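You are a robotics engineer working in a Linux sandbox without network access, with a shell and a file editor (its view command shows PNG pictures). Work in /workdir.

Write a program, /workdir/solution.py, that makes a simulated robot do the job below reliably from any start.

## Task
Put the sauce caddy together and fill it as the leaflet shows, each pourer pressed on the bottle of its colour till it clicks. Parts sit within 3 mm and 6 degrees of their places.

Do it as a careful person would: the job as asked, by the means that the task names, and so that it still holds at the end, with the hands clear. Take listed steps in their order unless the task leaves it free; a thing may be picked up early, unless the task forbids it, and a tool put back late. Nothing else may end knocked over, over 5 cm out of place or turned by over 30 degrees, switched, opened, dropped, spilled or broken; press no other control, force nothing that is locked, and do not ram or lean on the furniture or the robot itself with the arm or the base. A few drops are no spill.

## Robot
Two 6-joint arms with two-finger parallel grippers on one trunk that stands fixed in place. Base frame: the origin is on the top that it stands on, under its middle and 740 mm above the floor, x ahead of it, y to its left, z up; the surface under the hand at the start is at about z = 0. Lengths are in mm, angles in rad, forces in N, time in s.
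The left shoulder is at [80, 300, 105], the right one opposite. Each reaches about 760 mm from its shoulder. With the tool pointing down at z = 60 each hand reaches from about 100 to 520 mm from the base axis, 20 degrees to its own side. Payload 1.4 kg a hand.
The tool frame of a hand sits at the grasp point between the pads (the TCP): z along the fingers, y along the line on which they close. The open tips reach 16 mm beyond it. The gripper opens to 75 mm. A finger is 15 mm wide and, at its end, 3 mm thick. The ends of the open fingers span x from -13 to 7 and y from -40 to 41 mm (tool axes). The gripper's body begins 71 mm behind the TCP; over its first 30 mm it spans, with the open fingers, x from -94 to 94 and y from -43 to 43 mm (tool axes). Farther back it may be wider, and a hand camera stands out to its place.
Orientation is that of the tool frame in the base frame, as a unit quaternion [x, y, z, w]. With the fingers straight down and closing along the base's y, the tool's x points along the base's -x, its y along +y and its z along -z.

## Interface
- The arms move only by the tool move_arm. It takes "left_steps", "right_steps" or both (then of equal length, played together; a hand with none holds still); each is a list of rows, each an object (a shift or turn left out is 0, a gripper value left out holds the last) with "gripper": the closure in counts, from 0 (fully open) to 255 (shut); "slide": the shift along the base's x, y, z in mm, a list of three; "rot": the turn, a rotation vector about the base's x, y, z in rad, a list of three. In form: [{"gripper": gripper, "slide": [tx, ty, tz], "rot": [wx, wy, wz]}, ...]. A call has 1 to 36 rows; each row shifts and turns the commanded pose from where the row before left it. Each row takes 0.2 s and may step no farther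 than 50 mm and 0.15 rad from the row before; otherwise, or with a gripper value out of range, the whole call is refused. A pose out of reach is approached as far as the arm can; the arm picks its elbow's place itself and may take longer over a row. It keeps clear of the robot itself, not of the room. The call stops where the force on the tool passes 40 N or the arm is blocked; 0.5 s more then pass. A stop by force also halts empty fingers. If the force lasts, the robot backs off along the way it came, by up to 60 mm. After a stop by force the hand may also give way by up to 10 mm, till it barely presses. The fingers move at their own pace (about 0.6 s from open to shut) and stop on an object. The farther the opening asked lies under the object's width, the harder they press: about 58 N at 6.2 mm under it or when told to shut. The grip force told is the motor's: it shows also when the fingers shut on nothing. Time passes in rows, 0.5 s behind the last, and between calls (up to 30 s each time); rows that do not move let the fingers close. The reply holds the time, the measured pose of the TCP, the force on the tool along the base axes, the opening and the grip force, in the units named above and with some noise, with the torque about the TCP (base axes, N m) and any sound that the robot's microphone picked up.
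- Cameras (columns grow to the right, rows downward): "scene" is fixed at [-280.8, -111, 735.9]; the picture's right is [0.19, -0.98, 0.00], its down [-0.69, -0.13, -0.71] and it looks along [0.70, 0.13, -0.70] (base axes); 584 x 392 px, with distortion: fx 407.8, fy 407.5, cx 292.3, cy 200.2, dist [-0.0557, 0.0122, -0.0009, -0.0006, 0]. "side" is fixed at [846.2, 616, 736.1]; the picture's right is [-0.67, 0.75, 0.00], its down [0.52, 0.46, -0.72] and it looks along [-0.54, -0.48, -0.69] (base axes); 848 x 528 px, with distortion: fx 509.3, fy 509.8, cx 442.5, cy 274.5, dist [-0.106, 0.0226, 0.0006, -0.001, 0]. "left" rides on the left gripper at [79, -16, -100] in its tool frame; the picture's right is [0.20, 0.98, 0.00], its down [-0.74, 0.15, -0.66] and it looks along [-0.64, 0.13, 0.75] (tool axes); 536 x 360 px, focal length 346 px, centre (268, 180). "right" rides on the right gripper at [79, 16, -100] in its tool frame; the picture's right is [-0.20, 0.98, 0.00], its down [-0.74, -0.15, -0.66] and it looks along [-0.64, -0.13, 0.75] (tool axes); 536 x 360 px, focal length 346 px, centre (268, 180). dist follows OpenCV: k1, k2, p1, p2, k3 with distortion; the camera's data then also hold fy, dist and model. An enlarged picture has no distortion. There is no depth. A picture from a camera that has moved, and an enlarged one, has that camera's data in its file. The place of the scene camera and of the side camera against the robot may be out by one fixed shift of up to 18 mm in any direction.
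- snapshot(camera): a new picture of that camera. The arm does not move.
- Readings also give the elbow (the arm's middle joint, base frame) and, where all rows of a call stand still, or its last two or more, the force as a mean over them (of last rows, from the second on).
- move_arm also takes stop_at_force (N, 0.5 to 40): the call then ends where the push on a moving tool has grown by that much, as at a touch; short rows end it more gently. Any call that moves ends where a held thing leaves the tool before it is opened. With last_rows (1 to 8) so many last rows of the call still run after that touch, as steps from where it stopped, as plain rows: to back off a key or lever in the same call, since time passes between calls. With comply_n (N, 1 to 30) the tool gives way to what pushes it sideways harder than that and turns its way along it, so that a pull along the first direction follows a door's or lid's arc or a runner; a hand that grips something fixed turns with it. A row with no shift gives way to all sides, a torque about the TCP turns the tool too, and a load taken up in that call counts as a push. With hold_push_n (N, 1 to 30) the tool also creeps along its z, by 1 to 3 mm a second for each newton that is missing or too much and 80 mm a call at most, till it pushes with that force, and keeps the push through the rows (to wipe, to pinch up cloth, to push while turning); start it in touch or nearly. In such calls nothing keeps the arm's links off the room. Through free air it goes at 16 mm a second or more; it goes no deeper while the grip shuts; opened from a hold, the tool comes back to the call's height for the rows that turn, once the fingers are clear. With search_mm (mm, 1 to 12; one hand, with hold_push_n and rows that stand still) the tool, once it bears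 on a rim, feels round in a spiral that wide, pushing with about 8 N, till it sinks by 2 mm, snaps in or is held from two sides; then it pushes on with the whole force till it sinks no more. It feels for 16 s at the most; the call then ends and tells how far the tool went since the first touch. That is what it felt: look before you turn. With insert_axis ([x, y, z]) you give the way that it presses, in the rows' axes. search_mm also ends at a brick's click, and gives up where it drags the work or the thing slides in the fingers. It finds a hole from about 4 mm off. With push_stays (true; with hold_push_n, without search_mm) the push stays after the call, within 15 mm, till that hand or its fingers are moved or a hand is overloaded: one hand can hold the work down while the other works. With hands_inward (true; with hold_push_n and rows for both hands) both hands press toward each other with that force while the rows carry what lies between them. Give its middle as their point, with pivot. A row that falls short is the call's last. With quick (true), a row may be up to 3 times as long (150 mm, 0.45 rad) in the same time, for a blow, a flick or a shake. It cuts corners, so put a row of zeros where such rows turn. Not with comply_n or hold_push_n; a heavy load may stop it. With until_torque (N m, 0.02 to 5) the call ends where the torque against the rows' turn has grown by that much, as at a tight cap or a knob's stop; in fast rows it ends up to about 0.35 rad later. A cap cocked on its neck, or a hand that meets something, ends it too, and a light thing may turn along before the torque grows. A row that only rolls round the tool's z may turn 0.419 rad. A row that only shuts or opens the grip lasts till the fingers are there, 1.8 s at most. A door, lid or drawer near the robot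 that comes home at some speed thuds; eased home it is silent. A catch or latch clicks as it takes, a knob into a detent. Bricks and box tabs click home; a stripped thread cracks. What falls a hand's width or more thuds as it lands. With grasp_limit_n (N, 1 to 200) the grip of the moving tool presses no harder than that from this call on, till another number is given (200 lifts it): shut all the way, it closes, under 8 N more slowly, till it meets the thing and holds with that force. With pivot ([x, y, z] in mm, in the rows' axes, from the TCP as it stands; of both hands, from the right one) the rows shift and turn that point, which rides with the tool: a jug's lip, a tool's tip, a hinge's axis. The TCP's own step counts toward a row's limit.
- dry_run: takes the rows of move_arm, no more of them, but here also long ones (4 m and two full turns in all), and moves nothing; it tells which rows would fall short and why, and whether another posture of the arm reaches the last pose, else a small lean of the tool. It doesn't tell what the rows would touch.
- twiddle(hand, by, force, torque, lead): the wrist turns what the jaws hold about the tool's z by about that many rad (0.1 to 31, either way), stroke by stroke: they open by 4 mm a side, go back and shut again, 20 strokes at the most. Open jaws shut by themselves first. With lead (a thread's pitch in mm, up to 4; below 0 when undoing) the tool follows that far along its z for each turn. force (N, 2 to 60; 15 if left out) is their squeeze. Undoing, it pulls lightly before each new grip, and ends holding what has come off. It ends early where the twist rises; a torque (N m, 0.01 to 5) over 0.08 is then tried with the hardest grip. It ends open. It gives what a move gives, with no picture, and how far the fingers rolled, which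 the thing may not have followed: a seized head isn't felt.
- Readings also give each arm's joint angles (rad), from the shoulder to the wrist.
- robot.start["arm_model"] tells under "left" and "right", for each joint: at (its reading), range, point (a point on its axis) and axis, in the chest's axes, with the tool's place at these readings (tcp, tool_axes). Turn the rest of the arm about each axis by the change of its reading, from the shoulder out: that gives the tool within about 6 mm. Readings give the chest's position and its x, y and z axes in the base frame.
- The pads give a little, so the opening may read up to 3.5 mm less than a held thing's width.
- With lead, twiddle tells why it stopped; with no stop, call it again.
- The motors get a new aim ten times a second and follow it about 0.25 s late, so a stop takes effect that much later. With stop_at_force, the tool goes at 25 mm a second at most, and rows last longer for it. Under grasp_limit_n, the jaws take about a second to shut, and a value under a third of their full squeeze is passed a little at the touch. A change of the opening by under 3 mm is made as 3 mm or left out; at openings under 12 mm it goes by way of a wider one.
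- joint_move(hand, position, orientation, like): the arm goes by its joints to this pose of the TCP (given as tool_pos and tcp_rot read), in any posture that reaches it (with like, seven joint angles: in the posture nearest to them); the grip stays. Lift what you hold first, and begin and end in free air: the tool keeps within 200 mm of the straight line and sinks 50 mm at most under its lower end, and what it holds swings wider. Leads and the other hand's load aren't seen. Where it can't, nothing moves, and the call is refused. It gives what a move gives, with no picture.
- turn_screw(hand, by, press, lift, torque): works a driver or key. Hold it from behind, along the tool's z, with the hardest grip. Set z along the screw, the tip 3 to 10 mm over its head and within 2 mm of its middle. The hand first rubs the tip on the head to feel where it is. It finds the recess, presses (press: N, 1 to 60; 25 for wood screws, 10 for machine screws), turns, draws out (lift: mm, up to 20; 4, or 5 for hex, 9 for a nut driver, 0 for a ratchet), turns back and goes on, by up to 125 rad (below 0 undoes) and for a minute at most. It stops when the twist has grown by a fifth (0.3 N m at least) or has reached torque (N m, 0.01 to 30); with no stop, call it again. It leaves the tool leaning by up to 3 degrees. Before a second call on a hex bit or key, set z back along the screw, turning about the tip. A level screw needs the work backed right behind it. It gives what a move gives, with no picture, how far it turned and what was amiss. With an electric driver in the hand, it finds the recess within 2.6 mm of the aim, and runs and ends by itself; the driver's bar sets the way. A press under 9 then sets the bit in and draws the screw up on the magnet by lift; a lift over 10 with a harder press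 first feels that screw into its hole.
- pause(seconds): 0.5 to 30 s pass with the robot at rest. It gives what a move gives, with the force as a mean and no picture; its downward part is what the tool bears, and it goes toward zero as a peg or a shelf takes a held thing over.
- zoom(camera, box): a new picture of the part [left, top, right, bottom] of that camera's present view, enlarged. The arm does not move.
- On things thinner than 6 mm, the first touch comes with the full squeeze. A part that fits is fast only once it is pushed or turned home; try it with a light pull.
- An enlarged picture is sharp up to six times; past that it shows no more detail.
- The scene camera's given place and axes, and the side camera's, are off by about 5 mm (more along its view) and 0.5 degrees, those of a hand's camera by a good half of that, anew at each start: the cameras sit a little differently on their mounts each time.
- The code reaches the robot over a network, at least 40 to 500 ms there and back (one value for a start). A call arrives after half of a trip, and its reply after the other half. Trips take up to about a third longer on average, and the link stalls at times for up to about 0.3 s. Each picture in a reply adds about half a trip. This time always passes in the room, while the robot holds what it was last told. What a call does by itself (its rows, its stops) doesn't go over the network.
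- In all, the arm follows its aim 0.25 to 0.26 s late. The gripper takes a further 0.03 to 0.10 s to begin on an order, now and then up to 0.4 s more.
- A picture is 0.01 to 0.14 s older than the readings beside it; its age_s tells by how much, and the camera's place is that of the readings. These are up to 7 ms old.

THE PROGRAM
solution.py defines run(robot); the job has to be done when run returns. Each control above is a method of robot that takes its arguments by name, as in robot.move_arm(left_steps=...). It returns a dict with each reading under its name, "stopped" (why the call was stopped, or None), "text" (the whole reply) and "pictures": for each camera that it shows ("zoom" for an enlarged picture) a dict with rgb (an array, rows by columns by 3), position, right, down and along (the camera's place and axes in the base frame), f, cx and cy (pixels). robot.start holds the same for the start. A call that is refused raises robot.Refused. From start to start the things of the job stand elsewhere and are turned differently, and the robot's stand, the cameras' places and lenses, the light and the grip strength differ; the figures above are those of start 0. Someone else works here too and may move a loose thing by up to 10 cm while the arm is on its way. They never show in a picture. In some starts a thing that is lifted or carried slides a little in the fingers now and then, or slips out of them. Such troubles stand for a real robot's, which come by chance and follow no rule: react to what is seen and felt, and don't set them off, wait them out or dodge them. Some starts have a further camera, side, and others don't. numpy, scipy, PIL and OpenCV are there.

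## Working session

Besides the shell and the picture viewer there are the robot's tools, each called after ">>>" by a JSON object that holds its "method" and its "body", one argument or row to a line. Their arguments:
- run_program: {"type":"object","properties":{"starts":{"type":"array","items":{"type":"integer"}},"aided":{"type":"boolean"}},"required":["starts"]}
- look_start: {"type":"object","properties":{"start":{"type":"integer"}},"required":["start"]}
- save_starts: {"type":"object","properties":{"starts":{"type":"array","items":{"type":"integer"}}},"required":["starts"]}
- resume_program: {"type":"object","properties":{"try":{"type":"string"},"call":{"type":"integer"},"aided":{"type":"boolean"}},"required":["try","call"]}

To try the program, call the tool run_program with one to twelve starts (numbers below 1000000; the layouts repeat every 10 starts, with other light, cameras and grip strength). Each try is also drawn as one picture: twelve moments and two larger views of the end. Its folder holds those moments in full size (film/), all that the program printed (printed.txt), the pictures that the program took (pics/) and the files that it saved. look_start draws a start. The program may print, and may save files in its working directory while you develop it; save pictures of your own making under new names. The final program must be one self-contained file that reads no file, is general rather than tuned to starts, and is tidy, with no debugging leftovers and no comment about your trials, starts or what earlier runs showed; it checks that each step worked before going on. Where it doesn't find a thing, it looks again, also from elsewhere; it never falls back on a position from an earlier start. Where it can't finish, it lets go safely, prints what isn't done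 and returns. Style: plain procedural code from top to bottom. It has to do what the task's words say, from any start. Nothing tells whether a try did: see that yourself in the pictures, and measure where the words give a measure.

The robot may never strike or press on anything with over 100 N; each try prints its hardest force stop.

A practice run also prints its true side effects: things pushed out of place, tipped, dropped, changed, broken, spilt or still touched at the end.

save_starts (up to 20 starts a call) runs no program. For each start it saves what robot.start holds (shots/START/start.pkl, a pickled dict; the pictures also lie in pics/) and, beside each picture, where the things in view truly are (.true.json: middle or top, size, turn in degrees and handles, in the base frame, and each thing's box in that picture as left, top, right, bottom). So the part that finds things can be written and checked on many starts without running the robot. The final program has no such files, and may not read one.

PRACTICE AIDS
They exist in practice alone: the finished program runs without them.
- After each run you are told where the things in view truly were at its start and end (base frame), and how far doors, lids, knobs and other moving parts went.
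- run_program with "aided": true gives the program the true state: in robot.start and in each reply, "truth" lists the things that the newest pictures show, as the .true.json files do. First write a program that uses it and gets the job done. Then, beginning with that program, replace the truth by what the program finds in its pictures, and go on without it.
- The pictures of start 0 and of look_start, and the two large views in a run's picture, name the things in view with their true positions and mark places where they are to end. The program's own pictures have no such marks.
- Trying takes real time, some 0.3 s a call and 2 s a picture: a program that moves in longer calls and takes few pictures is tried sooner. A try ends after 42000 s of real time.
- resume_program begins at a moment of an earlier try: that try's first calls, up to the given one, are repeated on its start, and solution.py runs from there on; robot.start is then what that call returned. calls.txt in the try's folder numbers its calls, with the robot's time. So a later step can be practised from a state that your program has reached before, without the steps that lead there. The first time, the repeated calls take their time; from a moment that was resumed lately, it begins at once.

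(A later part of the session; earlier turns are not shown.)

```bash
cd /workdir && wc -l src/*.py && cat build.sh && ls
```

```text
   138 src/a_head.py
   207 src/b_things.py
    78 src/c_arms.py
   180 src/d_belief.py
   109 src/dbg.py
   561 src/e_vision.py
    43 src/extra_body.py
    27 src/extra_drop.py
    15 src/extra_fake.py
    19 src/extra_models.py
    32 src/extra_peck.py
     6 src/extra_probe.py
    31 src/extra_servo.py
    71 src/extra_spill.py
   308 src/f_motion.py
   144 src/g_survey.py
   324 src/h_plan.py
   295 src/i_skills.py
   176 src/z_run.py
  2764 total
#!/bin/bash
# build.sh [dbg] [extra file]
cd /workdir/src
if [ "$1" = dbg ]; then cat [a-z]_*.py $2 dbg.py > ../solution.py; else cat [a-z]_*.py > ../solution.py; fi
cat [a-z]_*.py > ../dev/lib.py
python3 -m py_compile ../solution.py
__pycache__
build.sh
dev
e_tmp.py
ed.py
exp.txt
lg.sh
m.png
m0.png
m1.png
pics
rect.py
rect2.py
runs
shots
solution.py
src
src_015
src_020
src_024
src_026
start0
tab.py
two.sh
```

```bash
cd /workdir && cat src/a_head.py src/b_things.py src/c_arms.py
```

```text
"""Put the sauce caddy together and fill it as its leaflet shows.

Lengths are in mm, angles in rad, poses are 4x4 matrices. One Kalman filter holds
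where the things are and how the arms and cameras err; it is fed by fitting the
outlines of the things to the pictures. Every grasp and path is planned against it.
"""
from contextlib import contextmanager, suppress
from functools import lru_cache

import cv2
import numpy as np
from scipy.ndimage import map_coordinates, uniform_filter
from scipy.sparse.csgraph import dijkstra
from scipy.spatial.distance import cdist
from scipy.spatial.transform import Rotation

# ------------------------------------------------------------------ geometry

X, Y, Z = 0, 1, 2


def rot(axis, angle):
    """Poses that turn by the given angles about a coordinate axis."""
    T = np.zeros(np.shape(angle) + (4, 4))
    i, j = (axis + 1) % 3, (axis + 2) % 3
    T[..., axis, axis] = T[..., 3, 3] = 1
    T[..., i, i] = T[..., j, j] = np.cos(angle)
    T[..., j, i] = np.sin(angle)
    T[..., i, j] = -T[..., j, i]
    return T


def shift(x, y, z):
    """Poses that shift by the given lengths."""
    T = np.zeros(np.broadcast(x, y, z).shape + (4, 4)) + np.eye(4)
    T[..., 0, 3], T[..., 1, 3], T[..., 2, 3] = x, y, z
    return T


def inv(T):
    return np.linalg.inv(T)


def length(v):
    return np.sqrt((v * v).sum(-1))


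def apply(T, points):
    return points @ np.swapaxes(T[..., :3, :3], -1, -2) + T[..., None, :3, 3]


def from_step(step):
    """The pose for a step: three shifts and a rotation vector."""
    T = shift(step[..., 0], step[..., 1], step[..., 2])
    T[..., :3, :3] = Rotation.from_rotvec(step[..., 3:]).as_matrix()
    return T


def to_step(T):
    return np.concatenate([T[..., :3, 3], Rotation.from_matrix(T[..., :3, :3]).as_rotvec()], -1)


def between(A, B):
    """The step from pose A to pose B along and about the outer axes."""
    step = to_step(B @ inv(A))
    step[..., :3] = B[..., :3, 3] - A[..., :3, 3]
    return step


def stepped(T, step):
    """A pose after a step along and about the outer axes."""
    moved = from_step(step) @ T
    moved[..., :3, 3] = T[..., :3, 3] + step[..., :3]
    return moved


def glide(A, B, count):
    """Poses on the straight way from A to B, both included."""
    return stepped(A, np.linspace(0, 1, count)[:, None] * between(A, B))


def heading(T):
    return np.arctan2(T[..., 1, 0] - T[..., 0, 1], T[..., 0, 0] + T[..., 1, 1])


def lean(T):
    return np.arccos(np.clip(T[..., 2, 2], -1, 1))


def upright(T, z=0.0):
    return shift(T[0, 3], T[1, 3], z) @ rot(Z, heading(T))


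def pointing(azimuth, tilt):
    """A tool with a level closing line, its fingers tilted from straight down towards the azimuth."""
    return rot(Z, azimuth) @ rot(Y, np.pi - tilt)


def grid(*ranges):
    return np.stack(np.meshgrid(*ranges, indexing="ij"), -1).reshape(-1, len(ranges)).astype(float)


def sigmas(mm, degrees):
    return np.r_[np.broadcast_to(mm, 3), np.radians(np.broadcast_to(degrees, 3))]


def box(low, high, frame=np.eye(4)):
    """A solid is (pose, half sizes, whether it is round)."""
    low, high = np.array(low, float), np.array(high, float)
    return frame @ shift(*(low + high) / 2), abs(high - low) / 2, False


def cylinder(radius, bottom, top, frame=np.eye(4)):
    return frame @ shift(0, 0, (bottom + top) / 2), np.array([radius, radius, (top - bottom) / 2]), True


def distance(points, solid):
    frame, half, is_round = solid
    p = (points - frame[:3, 3]) @ frame[:3, :3]
    d = np.stack([length(p[:, :2]), abs(p[:, 2])], 1) - half[1:] if is_round else abs(p) - half
    return length(np.maximum(d, 0)) + np.minimum(d.max(1), 0)


def shadowed(points, eye, solid):
    """Which points the solid hides from the eye."""
    frame, half, is_round = solid
    half = half - 0.3
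    p = (points - frame[:3, 3]) @ frame[:3, :3]
    ray = (eye - points) @ frame[:3, :3] + 1e-9
    enter, leave = (-np.sign(ray) * half - p) / ray, (np.sign(ray) * half - p) / ray
    if is_round:
        square = length(ray[:, :2]) ** 2
        middle = -(p * ray)[:, :2].sum(1) / square
        chord = np.sqrt(np.maximum(middle ** 2 - (length(p[:, :2]) ** 2 - half[0] ** 2) / square, 0))
        enter[:, 0], leave[:, 0] = middle - chord, middle + chord
    return np.minimum(leave.min(1), 1) > np.maximum(enter.max(1), 0)


# ------------------------------------------------------------------ the things

# Hues as (log red/green, log blue/green) against the grey of the table.
HUES = {"red": (1.0, -0.08), "blue": (-0.38, 0.47), "yellow": (0.26, -1.12), "green": (-0.44, -0.34),
        "bamboo": (0.25, -0.58), "pine": (0.165, -0.32), "walnut": (0.36, -0.2)}
ELEVATIONS = np.linspace(-1.4, 1.4, 11)


def along(lines, spacing):
    """Points along straight lines, and the direction of the line at each."""
    points, directions = [], []
    for a, b in np.array(lines, float):
        count = max(1, int(length(b - a) / spacing))
        points.append(a + (np.arange(count)[:, None] + 0.5) / count * (b - a))
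        directions.append(np.tile((b - a) / length(b - a), (count, 1)))
    return np.vstack(points), np.vstack(directions)


def prism(corners, front, back):
    """The edges of a polygon in x and z, drawn out along y."""
    lines = []
    for (x0, z0), (x1, z1) in zip(corners, corners[1:] + corners[:1]):
        lines += [((x0, y, z0), (x1, y, z1)) for y in (front, back)] + [((x0, front, z0), (x0, back, z0))]
    return lines


def rectangle(half, bottom, top):
    return [(-half, bottom), (half, bottom), (half, top), (-half, top)]


def mirrored(corners):
    return corners + [(-x, z) for x, z in reversed(corners)]


def angular_model(colour, lines, solids, skin, grasps, grip, turns):
    return dict(colour=colour, edges=along(lines, 3), solids=solids, skin=skin, paint=skin,
                grasps=np.array(grasps), grip=grip, turns=rot(Z, np.arange(turns) * 2 * np.pi / turns))


def round_model(colour, profile, rims, tiers, grasp_height, grip, painted=np.inf):
    """A thing that is round about z: its profile (radius, z), and which corners of that show as rims.

    By its grasps it can be set in its place; its holds are for picking it up however it lies.
    """
    angle, (radius, _, shoulder) = np.arange(8) * np.pi / 4, tiers[0]
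    skin = np.vstack([np.c_[r * np.cos(angle), r * np.sin(angle), np.full(8, z)]
                      for r, bottom, top in tiers for z in np.linspace(bottom, top, int((top - bottom) / 20) + 2)])
    grasps = shift(0, 0, grasp_height) @ pointing(0, np.radians(np.arange(-40, 61, 10)))
    height, tilt = grid(np.arange(8, shoulder - 7, 15), range(-165, 181, 15)).T
    holds = shift(0, 0, height) @ pointing(0, np.radians(tilt)) @ shift(0, 0, radius - 25)
    return dict(colour=colour, profile=np.array(profile, float), rims=rims, solids=[cylinder(*tier) for tier in tiers],
                skin=skin, paint=skin[skin[:, 2] < painted], grasps=grasps, grip=grip, holds=holds,
                turns=rot(Z, np.arange(36) * np.pi / 18))


def board_model(outlines, solids, skin, places, across):
    """A board is grasped by its faces at places (x, z, least tilt, most tilt).

    It can also be held so upside down, or, lying flat, by its edges at the given x.
    """
    grasps = [shift(x, 0, z) @ pointing(0, np.radians(tilt))
              for x, z, least, most in places for tilt in range(least, most + 1, 5)]
    x, side, tilt = grid(across, (-1, 1), np.radians(range(-40, 41, 10))).T
    by_edges = shift(x, 1 - 16 * np.cos(tilt) - 7 * abs(np.sin(tilt)), 20.4) @ rot(X, np.pi / 2) @ pointing(0, tilt)
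    holds = [grasps, shift(0, 0, skin[:, 2].max()) @ rot(X, np.pi) @ grasps, by_edges @ rot(Z, (side > 0) * np.pi)]
    lines = [line for corners in outlines for line in prism(corners, -3, 3)]
    return dict(angular_model("walnut", lines, solids, skin, grasps, 6, 2), holds=np.concatenate(holds))


def caddy_model():
    lines = prism(rectangle(93.7, 0.7, 46), -64.25, 64.25)
    solids, grasps = [box((-93.5, -64.25, 0), (93.5, 64.25, 6))], []
    for s in (-1, 1):
        lines += [((a, 56.2 * s, 46), (b, 56.2 * s, 46)) for a, b in ((-84, -35), (-24, 24), (35, 84))]
        lines += [((85.7 * s, a, 46), (85.7 * s, b, 46)) for a, b in ((-55, -5), (5, 55))]
        solids += [box((-93.5, 56.2 * s, 0), (93.5, 64.25 * s, 46)), box((85.7 * s, -64.25, 0), (93.5 * s, 64.25, 46))]
        for wall in (shift(0, 60.2 * s, 38), shift(89.5 * s, 0, 38) @ rot(Z, np.pi / 2)):
            grasps += [wall @ pointing(way, np.radians(tilt)) for way in (0, np.pi) for tilt in range(-30, 41, 10)]
    skin = grid(np.linspace(-93.5, 93.5, 11), np.linspace(-64.25, 64.25, 8), (0, 23, 46))
    skin = skin[(abs(skin[:, :2]) > (93, 64)).any(1)]
    return angular_model("bamboo", lines, solids, skin, grasps, 8, 1)


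def holder_model():
    lines, solids, grasps = prism(rectangle(60, 0.4, 4.8), -75, 75), [box((-60, -75, 0), (60, 75, 5))], []
    for s, y in grid((-1, 1), (-60, 0, 60)):
        for side in (-1, 1):
            lines += prism([(44 * s, 5), (56 * s, 5), (56 * s, 17), (44 * s, 17)], y + 3.7 * side, y + 9 * side)
            solids.append(box((44 * s, y + 3.7 * side, 5), (56 * s, y + 9 * side, 17)))
        grasps += [shift(56 * s, y, 24) @ pointing((s > 0) * np.pi, np.radians(tilt)) for tilt in range(20, 51, 5)]
    return angular_model("pine", lines, solids, grid(np.linspace(-60, 60, 7), np.linspace(-75, 75, 9), [5]), grasps, 18, 1)


def divider_model():
    outlines = [mirrored([(59, 0.9), (59, 39.9), (4, 39.9), (4, 20.2)])]
    solids = [box((-59, -3, 0), (59, 3, 20)), box((-59, -3, 0), (-4, 3, 40)), box((4, -3, 0), (59, 3, 40))]
    skin = grid(np.linspace(-59, 59, 9), (-3, 3), (0, 20, 40))
    return board_model(outlines, solids, skin, [(-42, 35, 0, 55), (-22, 33, -20, 55), (20, 33, -20, 20)], (-42, -20, 20, 42))


def handle_model():
    corners = [(25.5, 0.9), (25.5, 19.7), (33.6, 19.7), (33.6, 0.9), (88.5, 0.9), (88.5, 39.6), (45, 39.6), (45, 150)]
    solids = [box((-25.5, -3, 0), (25.5, 3, 20)), box((-88, -3, 20), (88, 3, 40)), box((-45, -3, 20), (45, 3, 110)),
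              box((-45, -3, 136), (45, 3, 150))]
    for s in (-1, 1):
        solids += [box((33.5 * s, -3, 0), (88 * s, 3, 40)), box((33 * s, -3, 100), (45 * s, 3, 150))]
    skin = np.vstack([grid(np.linspace(-88, 88, 11), (-3, 3), (0, 20, 40)),
                      grid(np.linspace(-45, 45, 6), (-3, 3), (60, 80, 100, 150)), grid((-45, 45), (-3, 3), [125])])
    places = [(-37, 65, 55, 65), (-37, 80, 40, 70), (-37, 95, 15, 80), (0, 143, -20, 60)]
    return board_model([mirrored(corners), rectangle(33.2, 110, 135.7)], solids, skin, places, (-64, 64))


def leaflet_model():
    """The leaflet leans back from its front edge, with the wall right behind it. It has two rows of four drawings."""
    face = shift(0, -96, 0) @ rot(X, -np.pi / 6)
    solids = [box((-210, 0, 0), (210, 60, 306), face), box((-210, -70, 0), (210, 96, 30)),
              box((-3000, 92, 0), (3000, 200, 900))]
    corners = apply(face, np.array([(x, 0, z) for x, z in rectangle(210, 0, 306)], float))
    drawings = (grid((-152, -51, 51, 152), [0], (58, 188))[:, None] + grid((-22, 0, 22), [0], (-12, 8))).reshape(-1, 3)
    paper = np.vstack([grid((-204, -101, 0, 101, 204), [0], (20, 100, 150, 228)), grid(range(-180, 181, 60), [0], (8, 143)),
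                       grid((40, 110, 180), [0], [290])])
    round_it = np.vstack([grid((-235, 235), [0], (20, 80, 140, 200)), grid(range(-180, 181, 60), [0], [-25])])
    marks = [apply(face, points) for points in (drawings, paper, round_it)]
    return dict(angular_model("white", list(zip(corners, np.roll(corners, 1, 0))), solids, marks[1], [], 0, 1), marks=marks)


SAUCES = ("red", "blue", "yellow")
BOARDS = ["first divider", "second divider", "handle board"]
BOTTLES = [colour + " bottle" for colour in SAUCES]
POURERS = [colour + " pourer" for colour in SAUCES]
POTS = ["chilli pot", "pepper shaker", "toothpick pot"]
MODELS = {
    "leaflet": leaflet_model(), "caddy": caddy_model(), "holder": holder_model(),
    "first divider": divider_model(), "second divider": divider_model(), "handle board": handle_model(),
    "chilli pot": round_model(
        "white", [(20, 0), (22, 2), (22.1, 58.4), (22.5, 58.5), (22.5, 62.5), (5, 69), (6.6, 72.9), (6.6, 76.8), (5, 78)],
        [1, 4, 7], [(22, 0, 62.5), (13, 62, 66), (6, 66, 78)], 60, 44),
    "pepper shaker": round_model(
        "black", [(20, 0), (21.9, 1.8), (21.9, 66.5), (21.2, 67), (21.2, 72.5), (20.2, 74.3), (17, 76.5), (8, 78.5)],
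        [1, 2], [(22, 0, 66), (21, 65, 73), (17, 73, 76.5)], 60, 44, 60),
    "toothpick pot": round_model(
        "green", [(20, 0), (22, 1.8), (21.8, 60.2), (21.6, 60.3), (21.5, 68.7), (19.5, 70.5), (2.75, 70.5)],
        [1, 2, 6], [(21.7, 0, 68), (20, 68, 70)], 60, 44, 60),
}
for sauce in SAUCES:
    MODELS[sauce + " bottle"] = round_model(
        sauce, [(20, 0), (21.9, 2), (21.9, 66.7), (9.9, 88.8), (10, 102.5), (8.5, 104.2), (6.75, 104.2)],
        [1, 4, 6], [(22, 0, 67), (18, 67, 74), (14, 74, 81), (10, 81, 102.5)], 64, 44)
    MODELS[sauce + " pourer"] = round_model(
        sauce, [(14, 0), (14.5, 0.3), (14.55, 15.8), (13, 16.9), (5.9, 16.9), (3.5, 30.2), (2, 30.2)],
        [1, 2, 6], [(14.5, 0, 16), (3.7, 16, 30)], 19, 29)

# Where the boards stand in their holder, and where the leaflet puts each part: (on what, pose).
# The caddy's label is on its -y side.
IN_HOLDER = dict(zip(BOARDS, shift(0, (-60, 0, 60), 5)))
SLOTS = shift((-29.5, 29.5), 0, 6) @ rot(Z, np.pi / 2)
PLACES = {"first divider": ("caddy", SLOTS[0]), "second divider": ("caddy", SLOTS[1]),
          "handle board": ("caddy", shift(0, 0, 6))}
PLACES.update({name: ("caddy", shift(x, 29.5, 6)) for name, x in zip(BOTTLES, (-59, 0, 59))})
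PLACES.update({name: (bottle, shift(0, 0, 91.5)) for name, bottle in zip(POURERS, BOTTLES)})
PLACES.update({name: ("caddy", shift(x, -29.5, 6)) for name, x in zip(POTS, (-59, 0, 59))})


def outline(name, eye):
    """Points on the lines that a thing shows to an eye in its own frame, and their directions."""
    model = MODELS[name]
    if "edges" in model:
        return model["edges"]
    lines, bearing, profile = [], np.arctan2(eye[1], eye[0]), model["profile"]
    radius, height = profile[:-1].T
    flare, rise = np.diff(profile, axis=0).T
    # A stretch of the profile faces the eye where the cosine of the angle from the bearing is above its graze.
    grazes = (radius + flare * (eye[2] - height) / np.maximum(rise, 1e-6)) / length(eye[:2])
    for k, graze in enumerate(grazes):
        if rise[k] > 4 and abs(graze) < 1:
            for a in bearing + np.arccos(graze) * np.array([-1, 1]):
                lines.append([(r * np.cos(a), r * np.sin(a), z) for r, z in profile[k:k + 2]])
        r, z = profile[k + 1]
        angle = np.linspace(0, 2 * np.pi, int(2.5 * r) + 12)
        rim = np.c_[r * np.cos(bearing + angle), r * np.sin(bearing + angle), np.full(len(angle), z)]
        facing = np.cos((angle[1:] + angle[:-1]) / 2)[:, None] > grazes[k:k + 2]
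        shown = facing.any(1) if k + 1 in model["rims"] else facing[:, -1] & ~facing[:, 0]
        lines += list(zip(rim[:-1][shown], rim[1:][shown]))
    return along(lines, 2)


@lru_cache(maxsize=None)
def contours(name):
    """For each of the elevations, 60 points of a thing's outline as seen from there, and their directions."""
    views = [outline(name, 300 * np.array([np.cos(elevation), 0, np.sin(elevation)])) for elevation in ELEVATIONS]
    return np.array([[part[np.linspace(0, len(part) - 1, 60).astype(int)] for part in view] for view in views])


@lru_cache(maxsize=None)
def shell(name):
    """Points spread just under the coloured surface of a thing."""
    model = MODELS[name]
    points = grid(*[np.arange(low + 1.5, high, 3) for low, high in zip(model["paint"].min(0), model["paint"].max(0))])
    depth = -np.min([distance(points, solid) for solid in model["solids"]], 0)
    return chance.permutation(points[(depth > 1) & (depth < 5)])[:80]


def width_at(name, grasp):
    """How wide a thing is between the fingers."""
    return 39 if name in BOARDS and abs(grasp[2, 1]) > 0.5 else MODELS[name]["grip"]


# ------------------------------------------------------------------ the arms

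SIDE = {"left": 1.0, "right": -1.0}
OTHER = {"left": "right", "right": "left"}
LOWEST = np.array([-2.583, -1.536, 0.035, -1.536, 0.035, -2.059])
HIGHEST = np.array([3.019, 2.059, 3.054, 1.536, 3.107, 2.059])
UPPER_ARM, FOREARM, WRIST, TOOL = shift(0, 0, 264), shift(-60, 0, 245), shift(0, 0, 74.1), shift(44.2, 0, 166.1)
PARKED = {"left": np.array([-0.4, -0.5, 1.3, 1.0, 1.57, 0]), "right": np.array([0.15, -0.5, 1.2, 1.1, 1.57, 0])}

# Balls (x, y, z, radius) that cover the upper arm, the forearm and the wrist.
LINK_BALLS = [np.array([[0, 0, z, 44] for z in (60, 110, 160, 210)] + [[0, 0, 264, 60]], float),
              np.array([[-68, 0, 22, 56], [-60, 0, 245, 46]] + [[-60, 0, z, 40] for z in (65, 110, 155, 200)], float),
              np.array([[0, 0, 37, 38], [0, 0, 74, 38], [-32, 0, 74, 36], [-62, 0, 74, 38]], float)]
STAND = [cylinder(50, 0, 90), cylinder(24, 0, 620, shift(0, 0, 64) @ rot(Y, -0.303)), cylinder(75, 640, 780, shift(-150, 0, 0))]
for side in SIDE.values():
    STAND += [box((22, 300 * side - 102, 0), (98, 300 * side + 102, 20)), cylinder(50, 0, 140, shift(65, 300 * side, 0))]
# The robot keeps its arms a little farther than that from their own feet.
FEET = [solid for y in (-300, 300) for solid in (cylinder(60, 0, 120, shift(65, y, 0)), box((22, y - 105, 0), (98, y + 105, 50)))]


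def hand_balls(hand, opening):
    """Balls that cover the fingers, the gripper's body and its camera, in the tool frame."""
    balls = []
    for z in (14, 8, 1, -7, -16, -26, -37, -49, -61):
        r = np.interp(-z, (-16, 0, 20, 40, 60), (1.6, 3, 5.5, 9, 13))
        heel = np.interp(-z, (-16, 0, 20, 40, 55, 62), (-6, -20, -37, -57, -80, -97)) + r
        for x in np.linspace(7 - r, heel, int((7 - r - heel) / max(9, 1.6 * r)) + 2):
            balls += [[x, s * (opening / 2 + r), z, r] for s in (-1, 1)]
    balls += [[x, y, -83, 13] for x in (-84, -64, -44, -24, -6) for y in (-33, -11, 11, 33)]
    balls += [[-44, 0, -108, 31], [-44, 0, -132, 31], [-80, 0, -102, 16], [86, -18 * SIDE[hand], -108, 19]]
    return np.array(balls + [[x, -0.2 * SIDE[hand] * x, -108, 8] for x in (-5, 10, 25, 40, 55, 68)])


def link_poses(hand, q):
    """Upper arm, forearm, wrist and tool at the joint angles q."""
    s = SIDE[hand]
    upper = shift(60, 300 * s, 105) @ rot(Z, -s * q[..., 0]) @ shift(20, 0, 0) @ rot(Y, q[..., 1])
    fore = upper @ UPPER_ARM @ rot(Y, q[..., 2])
    wrist = fore @ FOREARM @ rot(Y, q[..., 3])
    return upper, fore, wrist, wrist @ WRIST @ rot(X, -s * (q[..., 4] - np.pi / 2)) @ rot(Z, -s * q[..., 5]) @ TOOL


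def tool_at(hand, q):
    return link_poses(hand, q)[3]


def angles_for(hand, T):
    """The joint angles that put the tool at T, and the mm of reach left over."""
    s, upper, fore = SIDE[hand], UPPER_ARM[2, 3], length(FOREARM[:3, 3])
    centre = (T @ inv(TOOL))[..., :3, 3] - (60, 300 * s, 105)
    bearing = np.arctan2(centre[..., 1], centre[..., 0])
    M = rot(Z, -bearing) @ T
    pitch = np.arctan2(M[..., 0, 2], M[..., 2, 2]) % (2 * np.pi)
    out = length(centre[..., :2]) - 20 - WRIST[2, 3] * np.sin(pitch)
    up = centre[..., 2] - WRIST[2, 3] * np.cos(pitch)
    bend = np.arccos(np.clip((out ** 2 + up ** 2 - upper ** 2 - fore ** 2) / (2 * upper * fore), -1, 1))
    shoulder = np.arctan2(out, up) - np.arctan2(fore * np.sin(bend), upper + fore * np.cos(bend))
    elbow = bend + np.arctan2(-FOREARM[0, 3], FOREARM[2, 3])
    q = [-s * bearing, shoulder, elbow, pitch - shoulder - elbow,
         np.pi / 2 + s * np.arcsin(np.clip(M[..., 1, 2], -1, 1)), -s * np.arctan2(M[..., 1, 0], M[..., 1, 1])]
    return np.stack(q, -1), upper + fore - np.hypot(out, up)


def joint_loads(hand, q):
    """The torques (N m) that the arm's weight puts on its joints."""
    upper, fore, wrist, tool = link_poses(hand, q)
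    centre = (wrist @ WRIST)[:3, 3]
    joints = [(upper[:3, 1], upper[:3, 3]), (fore[:3, 1], fore[:3, 3]), (wrist[:3, 1], wrist[:3, 3]),
              (-SIDE[hand] * wrist[:3, 0], centre), (-SIDE[hand] * tool[:3, 2], centre)]
    places = np.array([upper @ (0, 0, 132, 1), fore @ (-54, 0, 121, 1), wrist @ (0, 0, 64, 1), tool @ (-44, 0, -100, 1)])[:, :3]
    weights = np.array([14.4, 9.6, 8.5, 6.9]) / 1000
    loads = [0.0]
    for j, (axis, point) in enumerate(joints):
        lever = weights[min(j, 3):] @ (places[min(j, 3):] - point)
        loads.append(axis[1] * lever[0] - axis[0] * lever[1])
    return np.array(loads)
```

```bash
cd /workdir && cat src/d_belief.py && sed -n 1,200p src/e_vision.py
```

```text
# ------------------------------------------------------------------ what is believed

rig = {}      # the robot, its last reply, its cameras' data and the pictures worth keeping
arms = {}     # for each hand: its posture as read, its commanded pose, its opening and what it holds
belief = {}   # the filter's state: a pose or six joint values under each key
rests_on = {}  # for each thing: the thing or hand that carries it, or None for the table

# How far each error of an arm may go, in degrees for each joint: a fixed offset, a sag for each N m,
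# a backlash, and what is left, which changes as the arm moves.
JOINT_ERRORS = {"offset": 2.5, "sag": (0, 0.15, 0.35, 0.5, 1, 1), "backlash": 0.15, "slack": 0.08}
KEYS = ["stand", "scene", "side"] + list(MODELS) + [(h, e) for h in SIDE for e in ("mount", "eye", *JOINT_ERRORS)]
SPAN = {key: slice(6 * i, 6 * i + 6) for i, key in enumerate(KEYS)}
covariance = np.zeros((6 * len(KEYS), 6 * len(KEYS)))
first_belief, first_doubts = {}, np.zeros(len(covariance))  # what was believed before any fit
NOWHERE = shift(0, 0, -5000)
chance = np.random.default_rng(0)


def believe(key, value, sigma):
    """Begin anew with one part of the state."""
    belief[key] = first_belief[key] = value
    first_doubts[SPAN[key]] = sigma
    covariance[SPAN[key], :] = covariance[:, SPAN[key]] = 0
    doubt(key, sigma)



def doubt(key, sigma, frame=np.eye(4)):
    """Add to the uncertainty of one part of the state, along and about the axes of a frame."""
    steps = to_step(frame @ from_step(np.diag(sigma)) @ inv(frame))
    covariance[SPAN[key], SPAN[key]] += steps.T @ steps


def doubt_the_rig():
    """How uncertain the arms and cameras are before any picture."""
    believe("stand", np.eye(4), sigmas(5, 1))
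    for camera in ("scene", "side"):
        believe(camera, np.eye(4), sigmas((10, 10, 13), 0.5))
    for hand in SIDE:
        believe((hand, "mount"), np.eye(4), sigmas(0.7, 0.2))
        believe((hand, "eye"), np.eye(4), sigmas((2.2, 2.2, 5), 0.35))
        for error, size in JOINT_ERRORS.items():
            believe((hand, error), np.zeros(6), np.radians(size) * np.ones(6))


def remember():
    return dict(belief), dict(rests_on), covariance.copy()


def recall(state):
    belief.update(state[0])
    rests_on.update(state[1])
    covariance[:] = state[2]


def put(name, carrier, pose, sigma):
    rests_on[name] = carrier
    believe(name, pose, sigma)


def lose(name):
    """A thing that is not found counts as far below the table, out of everything's way."""
    rig["last seen"][name] = pose_of(name)
    put(name, None, NOWHERE, np.zeros(6))


def is_lost(name):
    return pose_of(name)[2, 3] < NOWHERE[2, 3] / 2


def nudged(value, step):
    return value + step if value.ndim == 1 else value @ from_step(step)


def base_of(hand):
    foot = shift(60, 300 * SIDE[hand], 0)
    return belief["stand"] @ foot @ belief[hand, "mount"] @ inv(foot)


def posture_of(hand, q, swing):
    """Joint readings, with the load on each joint and the side of its backlash that it lies on."""
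    loads = joint_loads(hand, q)
    return dict(q=q, loads=loads, sides=np.r_[swing, np.tanh(loads[1:] / 0.05)])


def true_angles(hand, posture):
    return (posture["q"] + belief[hand, "offset"] + belief[hand, "slack"]
            + belief[hand, "sag"] * posture["loads"] + belief[hand, "backlash"] * posture["sides"])


def reading_for(hand, angles):
    """What the joints read when they truly stand at these angles."""
    return 2 * angles - true_angles(hand, posture_of(hand, angles, 0))


def pose_of(name, postures=None):
    """Where a thing, a hand or (None) the table truly is."""
    if name is None:
        return np.eye(4)
    if name in SIDE:
        return base_of(name) @ tool_at(name, true_angles(name, (postures or arms)[name]))
    return pose_of(rests_on[name], postures) @ belief[name]


def keys_of(name):
    """The parts of the state that the pose of a thing, a hand or the table depends on."""
    if name in SIDE:
        return ["stand"] + [(name, error) for error in ("mount", *JOINT_ERRORS)]
    return [name] + keys_of(rests_on[name]) if name else []


def camera_pose(picture):
    camera = picture["camera"]
    seat = pose_of(camera, picture["arms"]) @ rig["eyes"][camera] if camera in SIDE else rig["eyes"][camera]
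    return seat @ belief[(camera, "eye") if camera in SIDE else camera]


def seen_from(picture, name):
    return inv(camera_pose(picture)) @ pose_of(name, picture["arms"])


def sensitivity(picture, name):
    """How the pose of a thing against a camera changes with the state."""
    camera = picture["camera"]
    keys = keys_of(name) + (keys_of(camera) + [(camera, "eye")] if camera in SIDE else [camera])
    slope, back = np.zeros((6, len(covariance))), inv(seen_from(picture, name))
    for key in dict.fromkeys(keys):
        value, poses = belief[key], []
        for step in 1e-5 * np.eye(6):
            belief[key] = nudged(value, step)
            poses.append(seen_from(picture, name))
        belief[key] = value
        slope[:, SPAN[key]] = to_step(back @ np.array(poses)).T / 1e-5
    return slope


def age_slack(hand, q):
    """Forget the leftover error of an arm, the more the farther it has moved since it was last seen."""
    keep, key = np.exp(-length(q - arms[hand]["seen at"]) / 0.4), (hand, "slack")
    arms[hand]["seen at"] = q
    belief[key] = keep * belief[key]
    covariance[SPAN[key], :] *= keep
    covariance[:, SPAN[key]] *= keep
    doubt(key, np.full(6, np.radians(JOINT_ERRORS["slack"]) * np.sqrt(1 - keep ** 2)))


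def absorb(slope, miss, weight):
    """One Kalman update; the weight is the inverse covariance of the miss."""
    gain = covariance @ slope.T @ weight
    step = gain @ miss
    covariance[:] -= gain @ slope @ covariance
    covariance[:] = (covariance + covariance.T) / 2
    for key in belief:
        belief[key] = nudged(belief[key], step[SPAN[key]])


def carried_by(name):
    """The things that a thing or hand carries, also by way of others."""
    return [other for other in rests_on if name in keys_of(rests_on[other]) or (name, "mount") in keys_of(other)]


def held_by(hand):
    return next((name for name in rests_on if rests_on[name] == hand), None)


def solids_of(names, postures=None):
    solids = []
    for name in names:
        pose = pose_of(name, postures)
        solids += [(pose @ frame, half, is_round) for frame, half, is_round in MODELS[name]["solids"]]
    return solids


def arm_balls(hand, angles, tool_balls):
    """The centres and radii of the balls that cover an arm at these true angles."""
    sets = LINK_BALLS + [tool_balls]
    centres = [apply(base_of(hand) @ pose, balls[:, :3]) for pose, balls in zip(link_poses(hand, angles), sets)]
    return np.concatenate(centres, -2), np.concatenate([balls[:, 3] for balls in sets])


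# ------------------------------------------------------------------ seeing

FITS, FITS_WELL = 0.5, 0.75
FIT_FLOOR = np.diag(sigmas(0.25, 0.1) ** 2)
COMPASS = np.array([(np.cos(a), np.sin(a)) for a in np.arange(12) * np.pi / 6])
TABLE = grid(np.arange(-160, 840, 8), np.arange(-470, 620, 8), [0])


def given_pose(shot):
    T = shift(*shot["position"])
    T[:3, :3] = Rotation.from_matrix(np.array([shot["right"], shot["down"], shot["along"]]).T).as_matrix()
    return T


def tones(rgb):
    """Hue (two values) and brightness, as logarithms."""
    level = np.log(rgb.astype("f4") + 4)
    return np.stack([level[..., 0] - level[..., 1], level[..., 2] - level[..., 1], level.max(-1)], -1)


def planned_picture(camera, shot):
    return dict(camera=camera, f=shot["f"], centre=np.array([shot["cx"], shot["cy"]]) - 0.5,
                size=np.array(shot["rgb"].shape[1::-1]), arms={hand: dict(arms[hand]) for hand in SIDE})


def zoom_box(camera, point, radius):
    """The box that shows a ball about a point in a fixed camera, or None if it is out of view."""
    shot = rig["shots"][camera]
    size = np.array(shot["rgb"].shape[1::-1])
    p = apply(inv(rig["eyes"][camera] @ belief[camera]), point[None])[0]
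    flat = p[:2] / p[2]
    square, bend = flat @ flat, shot.get("dist", (0, 0))
    middle = (shot["cx"], shot["cy"]) + shot["f"] * flat * (1 + bend[0] * square + bend[1] * square ** 2)
    if p[2] < 100 or square > 1.5 or (middle < 0).any() or (middle > size).any():
        return None
    half = size / 2 * np.clip(2 * shot["f"] * radius / p[2] / size[1], 1 / 6, 1)
    middle = np.clip(middle, half, size - half)
    return np.r_[middle - half, middle + half].astype(int).tolist()


def take_picture(camera, point=None, radius=None):
    """A picture of a hand's camera, or of a fixed camera enlarged about a point."""
    if camera in SIDE:
        shot = rig["robot"].snapshot(camera=camera)["pictures"][camera]
        note_angles(camera, angles_for(camera, given_pose(shot) @ inv(rig["eyes"][camera]))[0])
    else:
        frame = zoom_box(camera, point, radius)
        if frame is None:
            return None
        shot = rig["robot"].zoom(camera=camera, box=frame)["pictures"]["zoom"]
    sample = tones(shot["rgb"][::6, ::6]).reshape(-1, 3) - np.r_[rig["casts"][camera], 0]
    grey = np.percentile(sample[length(sample[:, :2]) < max(0.15, length(sample[:, :2]).min() + 0.01), 2], 55)
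    return dict(planned_picture(camera, shot), rgb=cv2.GaussianBlur(shot["rgb"], (0, 0), 0.9),
                grey=np.r_[rig["casts"][camera], grey])


def project(picture, points):
    return points[..., :2] / np.maximum(points[..., 2:], 1) * picture["f"] + picture["centre"]


def in_frame(picture, pixels, border=3):
    return ((pixels > border) & (pixels < picture["size"] - 1 - border)).all(-1)


def in_sight(picture, points, ignore=()):
    """Which points lie in a picture with neither the robot nor a known thing before them."""
    camera = camera_pose(picture)
    eye, shown = camera[:3, 3], in_frame(picture, project(picture, apply(inv(camera), points)))
    if not shown.any():
        return shown
    rays = points[shown] - eye
    depth = length(rays)[:, None]
    clear = np.ones(len(rays), bool)
    for hand, posture in picture["arms"].items():
        centres, radii = arm_balls(hand, true_angles(hand, posture), hand_balls(hand, posture["opening"]))
        radii = radii + (1.5 if hand == picture["camera"] else 5)
        gaps = length(centres - eye)
        ahead = rays @ (centres - eye).T / depth
        hit = (gaps ** 2 - ahead ** 2 < radii ** 2) & (ahead > 0) & (ahead < depth) & (gaps > radii + 15)
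        clear &= ~hit.any(1)
    for solid in STAND + solids_of([name for name in rests_on if name not in ignore], picture["arms"]):
        offset, size = solid[0][:3, 3] - eye, length(solid[1])
        near = clear & (offset @ offset - (rays @ offset / depth[:, 0]) ** 2 < size ** 2)
        if near.any():
            clear[near] = ~shadowed(eye + rays[near], eye, solid)
    shown[shown] = clear
    return shown


def cell_of(picture, pixels):
    return np.moveaxis(np.clip(pixels + 0.5, 0, picture["size"] - 1).astype(int), -1, 0)


def tint(picture, pixels, colour):
    """How well the pixels have a colour, from 0 to 1."""
    column, row = cell_of(picture, pixels)
    tone = tones(picture["rgb"][row, column]) - picture["grey"]
    if colour in HUES:
        hue = np.array(HUES[colour])
        strength = tone[..., :2] @ hue / (hue @ hue)
        stray = length(tone[..., :2] - strength[..., None] * hue) / (0.05 + 0.09 * length(hue))
        return np.exp(-0.5 * (stray ** 2 + (np.log(np.maximum(strength, 0.01)) / 0.3) ** 2))
    level = (tone[..., 2] - 0.1) / 0.35 if colour == "white" else (-tone[..., 2] - 0.25) / 0.45
    return np.clip(level, 0, 1) * np.exp(-0.5 * (length(tone[..., :2]) / 0.15) ** 2)


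def edge_maps(picture):
    """For each of six directions, how near each pixel is to an edge that runs across it, from 0 to 255."""
    if "edges" not in picture:
        level = np.log(picture["rgb"].mean(-1, dtype="f4") + 20)
        slopes = np.stack([cv2.Sobel(level, -1, *order) for order in ((1, 0), (0, 1))], -1) / 4
        parts = abs(slopes @ COMPASS[:6].T.astype("f4"))
        across = np.maximum(parts - 1.5 * np.roll(parts, 3, -1), 0) ** 2
        strength = (255 * across / (across + 0.045 ** 2)).astype("u1")
        picture["edges"] = cv2.GaussianBlur(cv2.dilate(strength, np.ones((5, 5))), (0, 0), 2)
    return picture["edges"]


def contour_likeness(name, picture, poses):
    """How much of a thing's outline has edges along it, and not across it."""
    eyes = -(poses[:, None, :3, 3] @ poses[:, :3, :3])[:, 0]
    elevations = np.arcsin(eyes[:, 2] / length(eyes))
    points, directions = np.moveaxis(contours(name)[abs(elevations[:, None] - ELEVATIONS).argmin(1)], 1, 0)
    facing = poses @ rot(Z, np.arctan2(eyes[:, 1], eyes[:, 0]) * ("profile" in MODELS[name]))
    pixels = project(picture, apply(facing, points))
    tangents = project(picture, apply(facing, points + directions)) - pixels
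    way = np.round(np.arctan2(tangents[..., 1], tangents[..., 0]) * 6 / np.pi).astype(int)
    column, row = cell_of(picture, pixels)
    maps = edge_maps(picture)
    return ((maps[row, column, (way + 3) % 6] / 255 - maps[row, column, way % 6] / 255) * in_frame(picture, pixels)).mean(1)


def likeness(name, picture, poses, shown=slice(None), margin=0.3):
    """How much of a thing's colour there is within its outline and not round it; white is told by its contour."""
    model = MODELS[name]
    if model["colour"] == "white" and "profile" in model:
        return 2 * np.maximum(contour_likeness(name, picture, poses), 0) ** 2
    pixels = project(picture, apply(poses, model["paint"]))
    middle = pixels.mean(1, keepdims=True)
    reach = (pixels - middle) @ COMPASS.T
    rim = np.take_along_axis(pixels, reach.argmax(1)[..., None], 1)
    halo = rim + COMPASS * (2 + margin * reach.max(1).min(1))[:, None, None]
    shares = []
    for spots in ((middle + (1 - margin / 2) * (pixels - middle))[:, shown], halo):
        counted = in_frame(picture, spots)
        shares.append((tint(picture, spots, model["colour"]) * counted).sum(1) / (counted.sum(1) + 1))
    return shares[0] * (1 - shares[1]) ** (2 if "profile" in model else 1)


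def roughly_aligned(name, picture, pose, spread):
    """The pose, among those that are likely, at which a thing best covers its colour."""
    shown = in_sight(picture, apply(pose_of(name, picture["arms"]), MODELS[name]["paint"]), [name])
    root, best = np.linalg.cholesky(spread), np.zeros(6)
    for scale, margin in ((1.3, 0.3), (0.5, 0.1), (0.25, 0.03), (0.15, 0.03)):
        tries = best + scale * chance.normal(size=(400, 6))
        scores = likeness(name, picture, pose @ from_step(tries @ root.T), shown, margin) - 0.004 * (tries ** 2).sum(1)
        best = tries[np.argsort(-scores)[:6]].mean(0)
    return pose @ from_step(root @ best)


def edges_across(image, pixels, normals, reach):
    """The edges that lie within reach pixels across an outline: their offsets and their weights."""
    steps = np.arange(-reach - 2, reach + 3)
    strip = 0
    for aside in (-1.5, 0, 1.5):
        spots = pixels[:, None] + normals[:, None] * steps[:, None] + aside * normals[:, None, ::-1] * (1, -1)
        strip = strip + cv2.remap(image, spots.astype("f4"), None, cv2.INTER_LINEAR, borderMode=cv2.BORDER_REPLICATE) / np.float32(3)
    change = strip[:, 2:] - strip[:, :-2]
    grey = change.mean(-1)
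    size = np.sqrt(grey ** 2 + 2 * length(change - grey[..., None]) ** 2)
    before, here, after = size[:, :-2], size[:, 1:-1], size[:, 2:]
    offsets = steps[2:-2] + np.clip(0.5 * (before - after) / np.minimum(before - 2 * here + after, -1e-6), -0.5, 0.5)
    contrast = here * ((here >= before) & (here > after)) / (strip[:, 2:-2].mean(-1) + 20)
    return offsets, contrast ** 2 / (contrast ** 2 + 0.06 ** 2)


def visible_outline(name, picture):
    """The part of a thing's outline that a picture should show, or None if that is too little."""
    pose = pose_of(name, picture["arms"])
    points, directions = outline(name, inv(seen_from(picture, name))[:3, 3])
    shown = in_sight(picture, apply(pose, points))
    return (points[shown], directions[shown]) if shown.sum() >= max(20, 0.15 * len(points)) else None


def fit_outline(name, picture, points, directions, spread):
    """Fit a thing's outline to the edges of a picture, from several first guesses.

    Gives its pose against the camera, the inverse covariance of that,
    and the share of the outline that lies on edges.
    """
    def geometry(T):
        inside = apply(T, points)
        pixels = project(picture, inside)
        tangents = project(picture, apply(T, points + 0.1 * directions)) - pixels
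        normals = tangents[:, ::-1] * (1, -1) / (length(tangents)[:, None] + 1e-9)
        pull = np.c_[normals, -(normals * inside[:, :2]).sum(1) / inside[:, 2]] * picture["f"] / inside[:, 2:] @ T[:3, :3]
        return pixels, normals, np.c_[pull, np.cross(points, pull)]

    def descend(pose, widest):
        for width in np.r_[np.geomspace(max(widest, 1.5 * finest), finest, 5), finest]:
```

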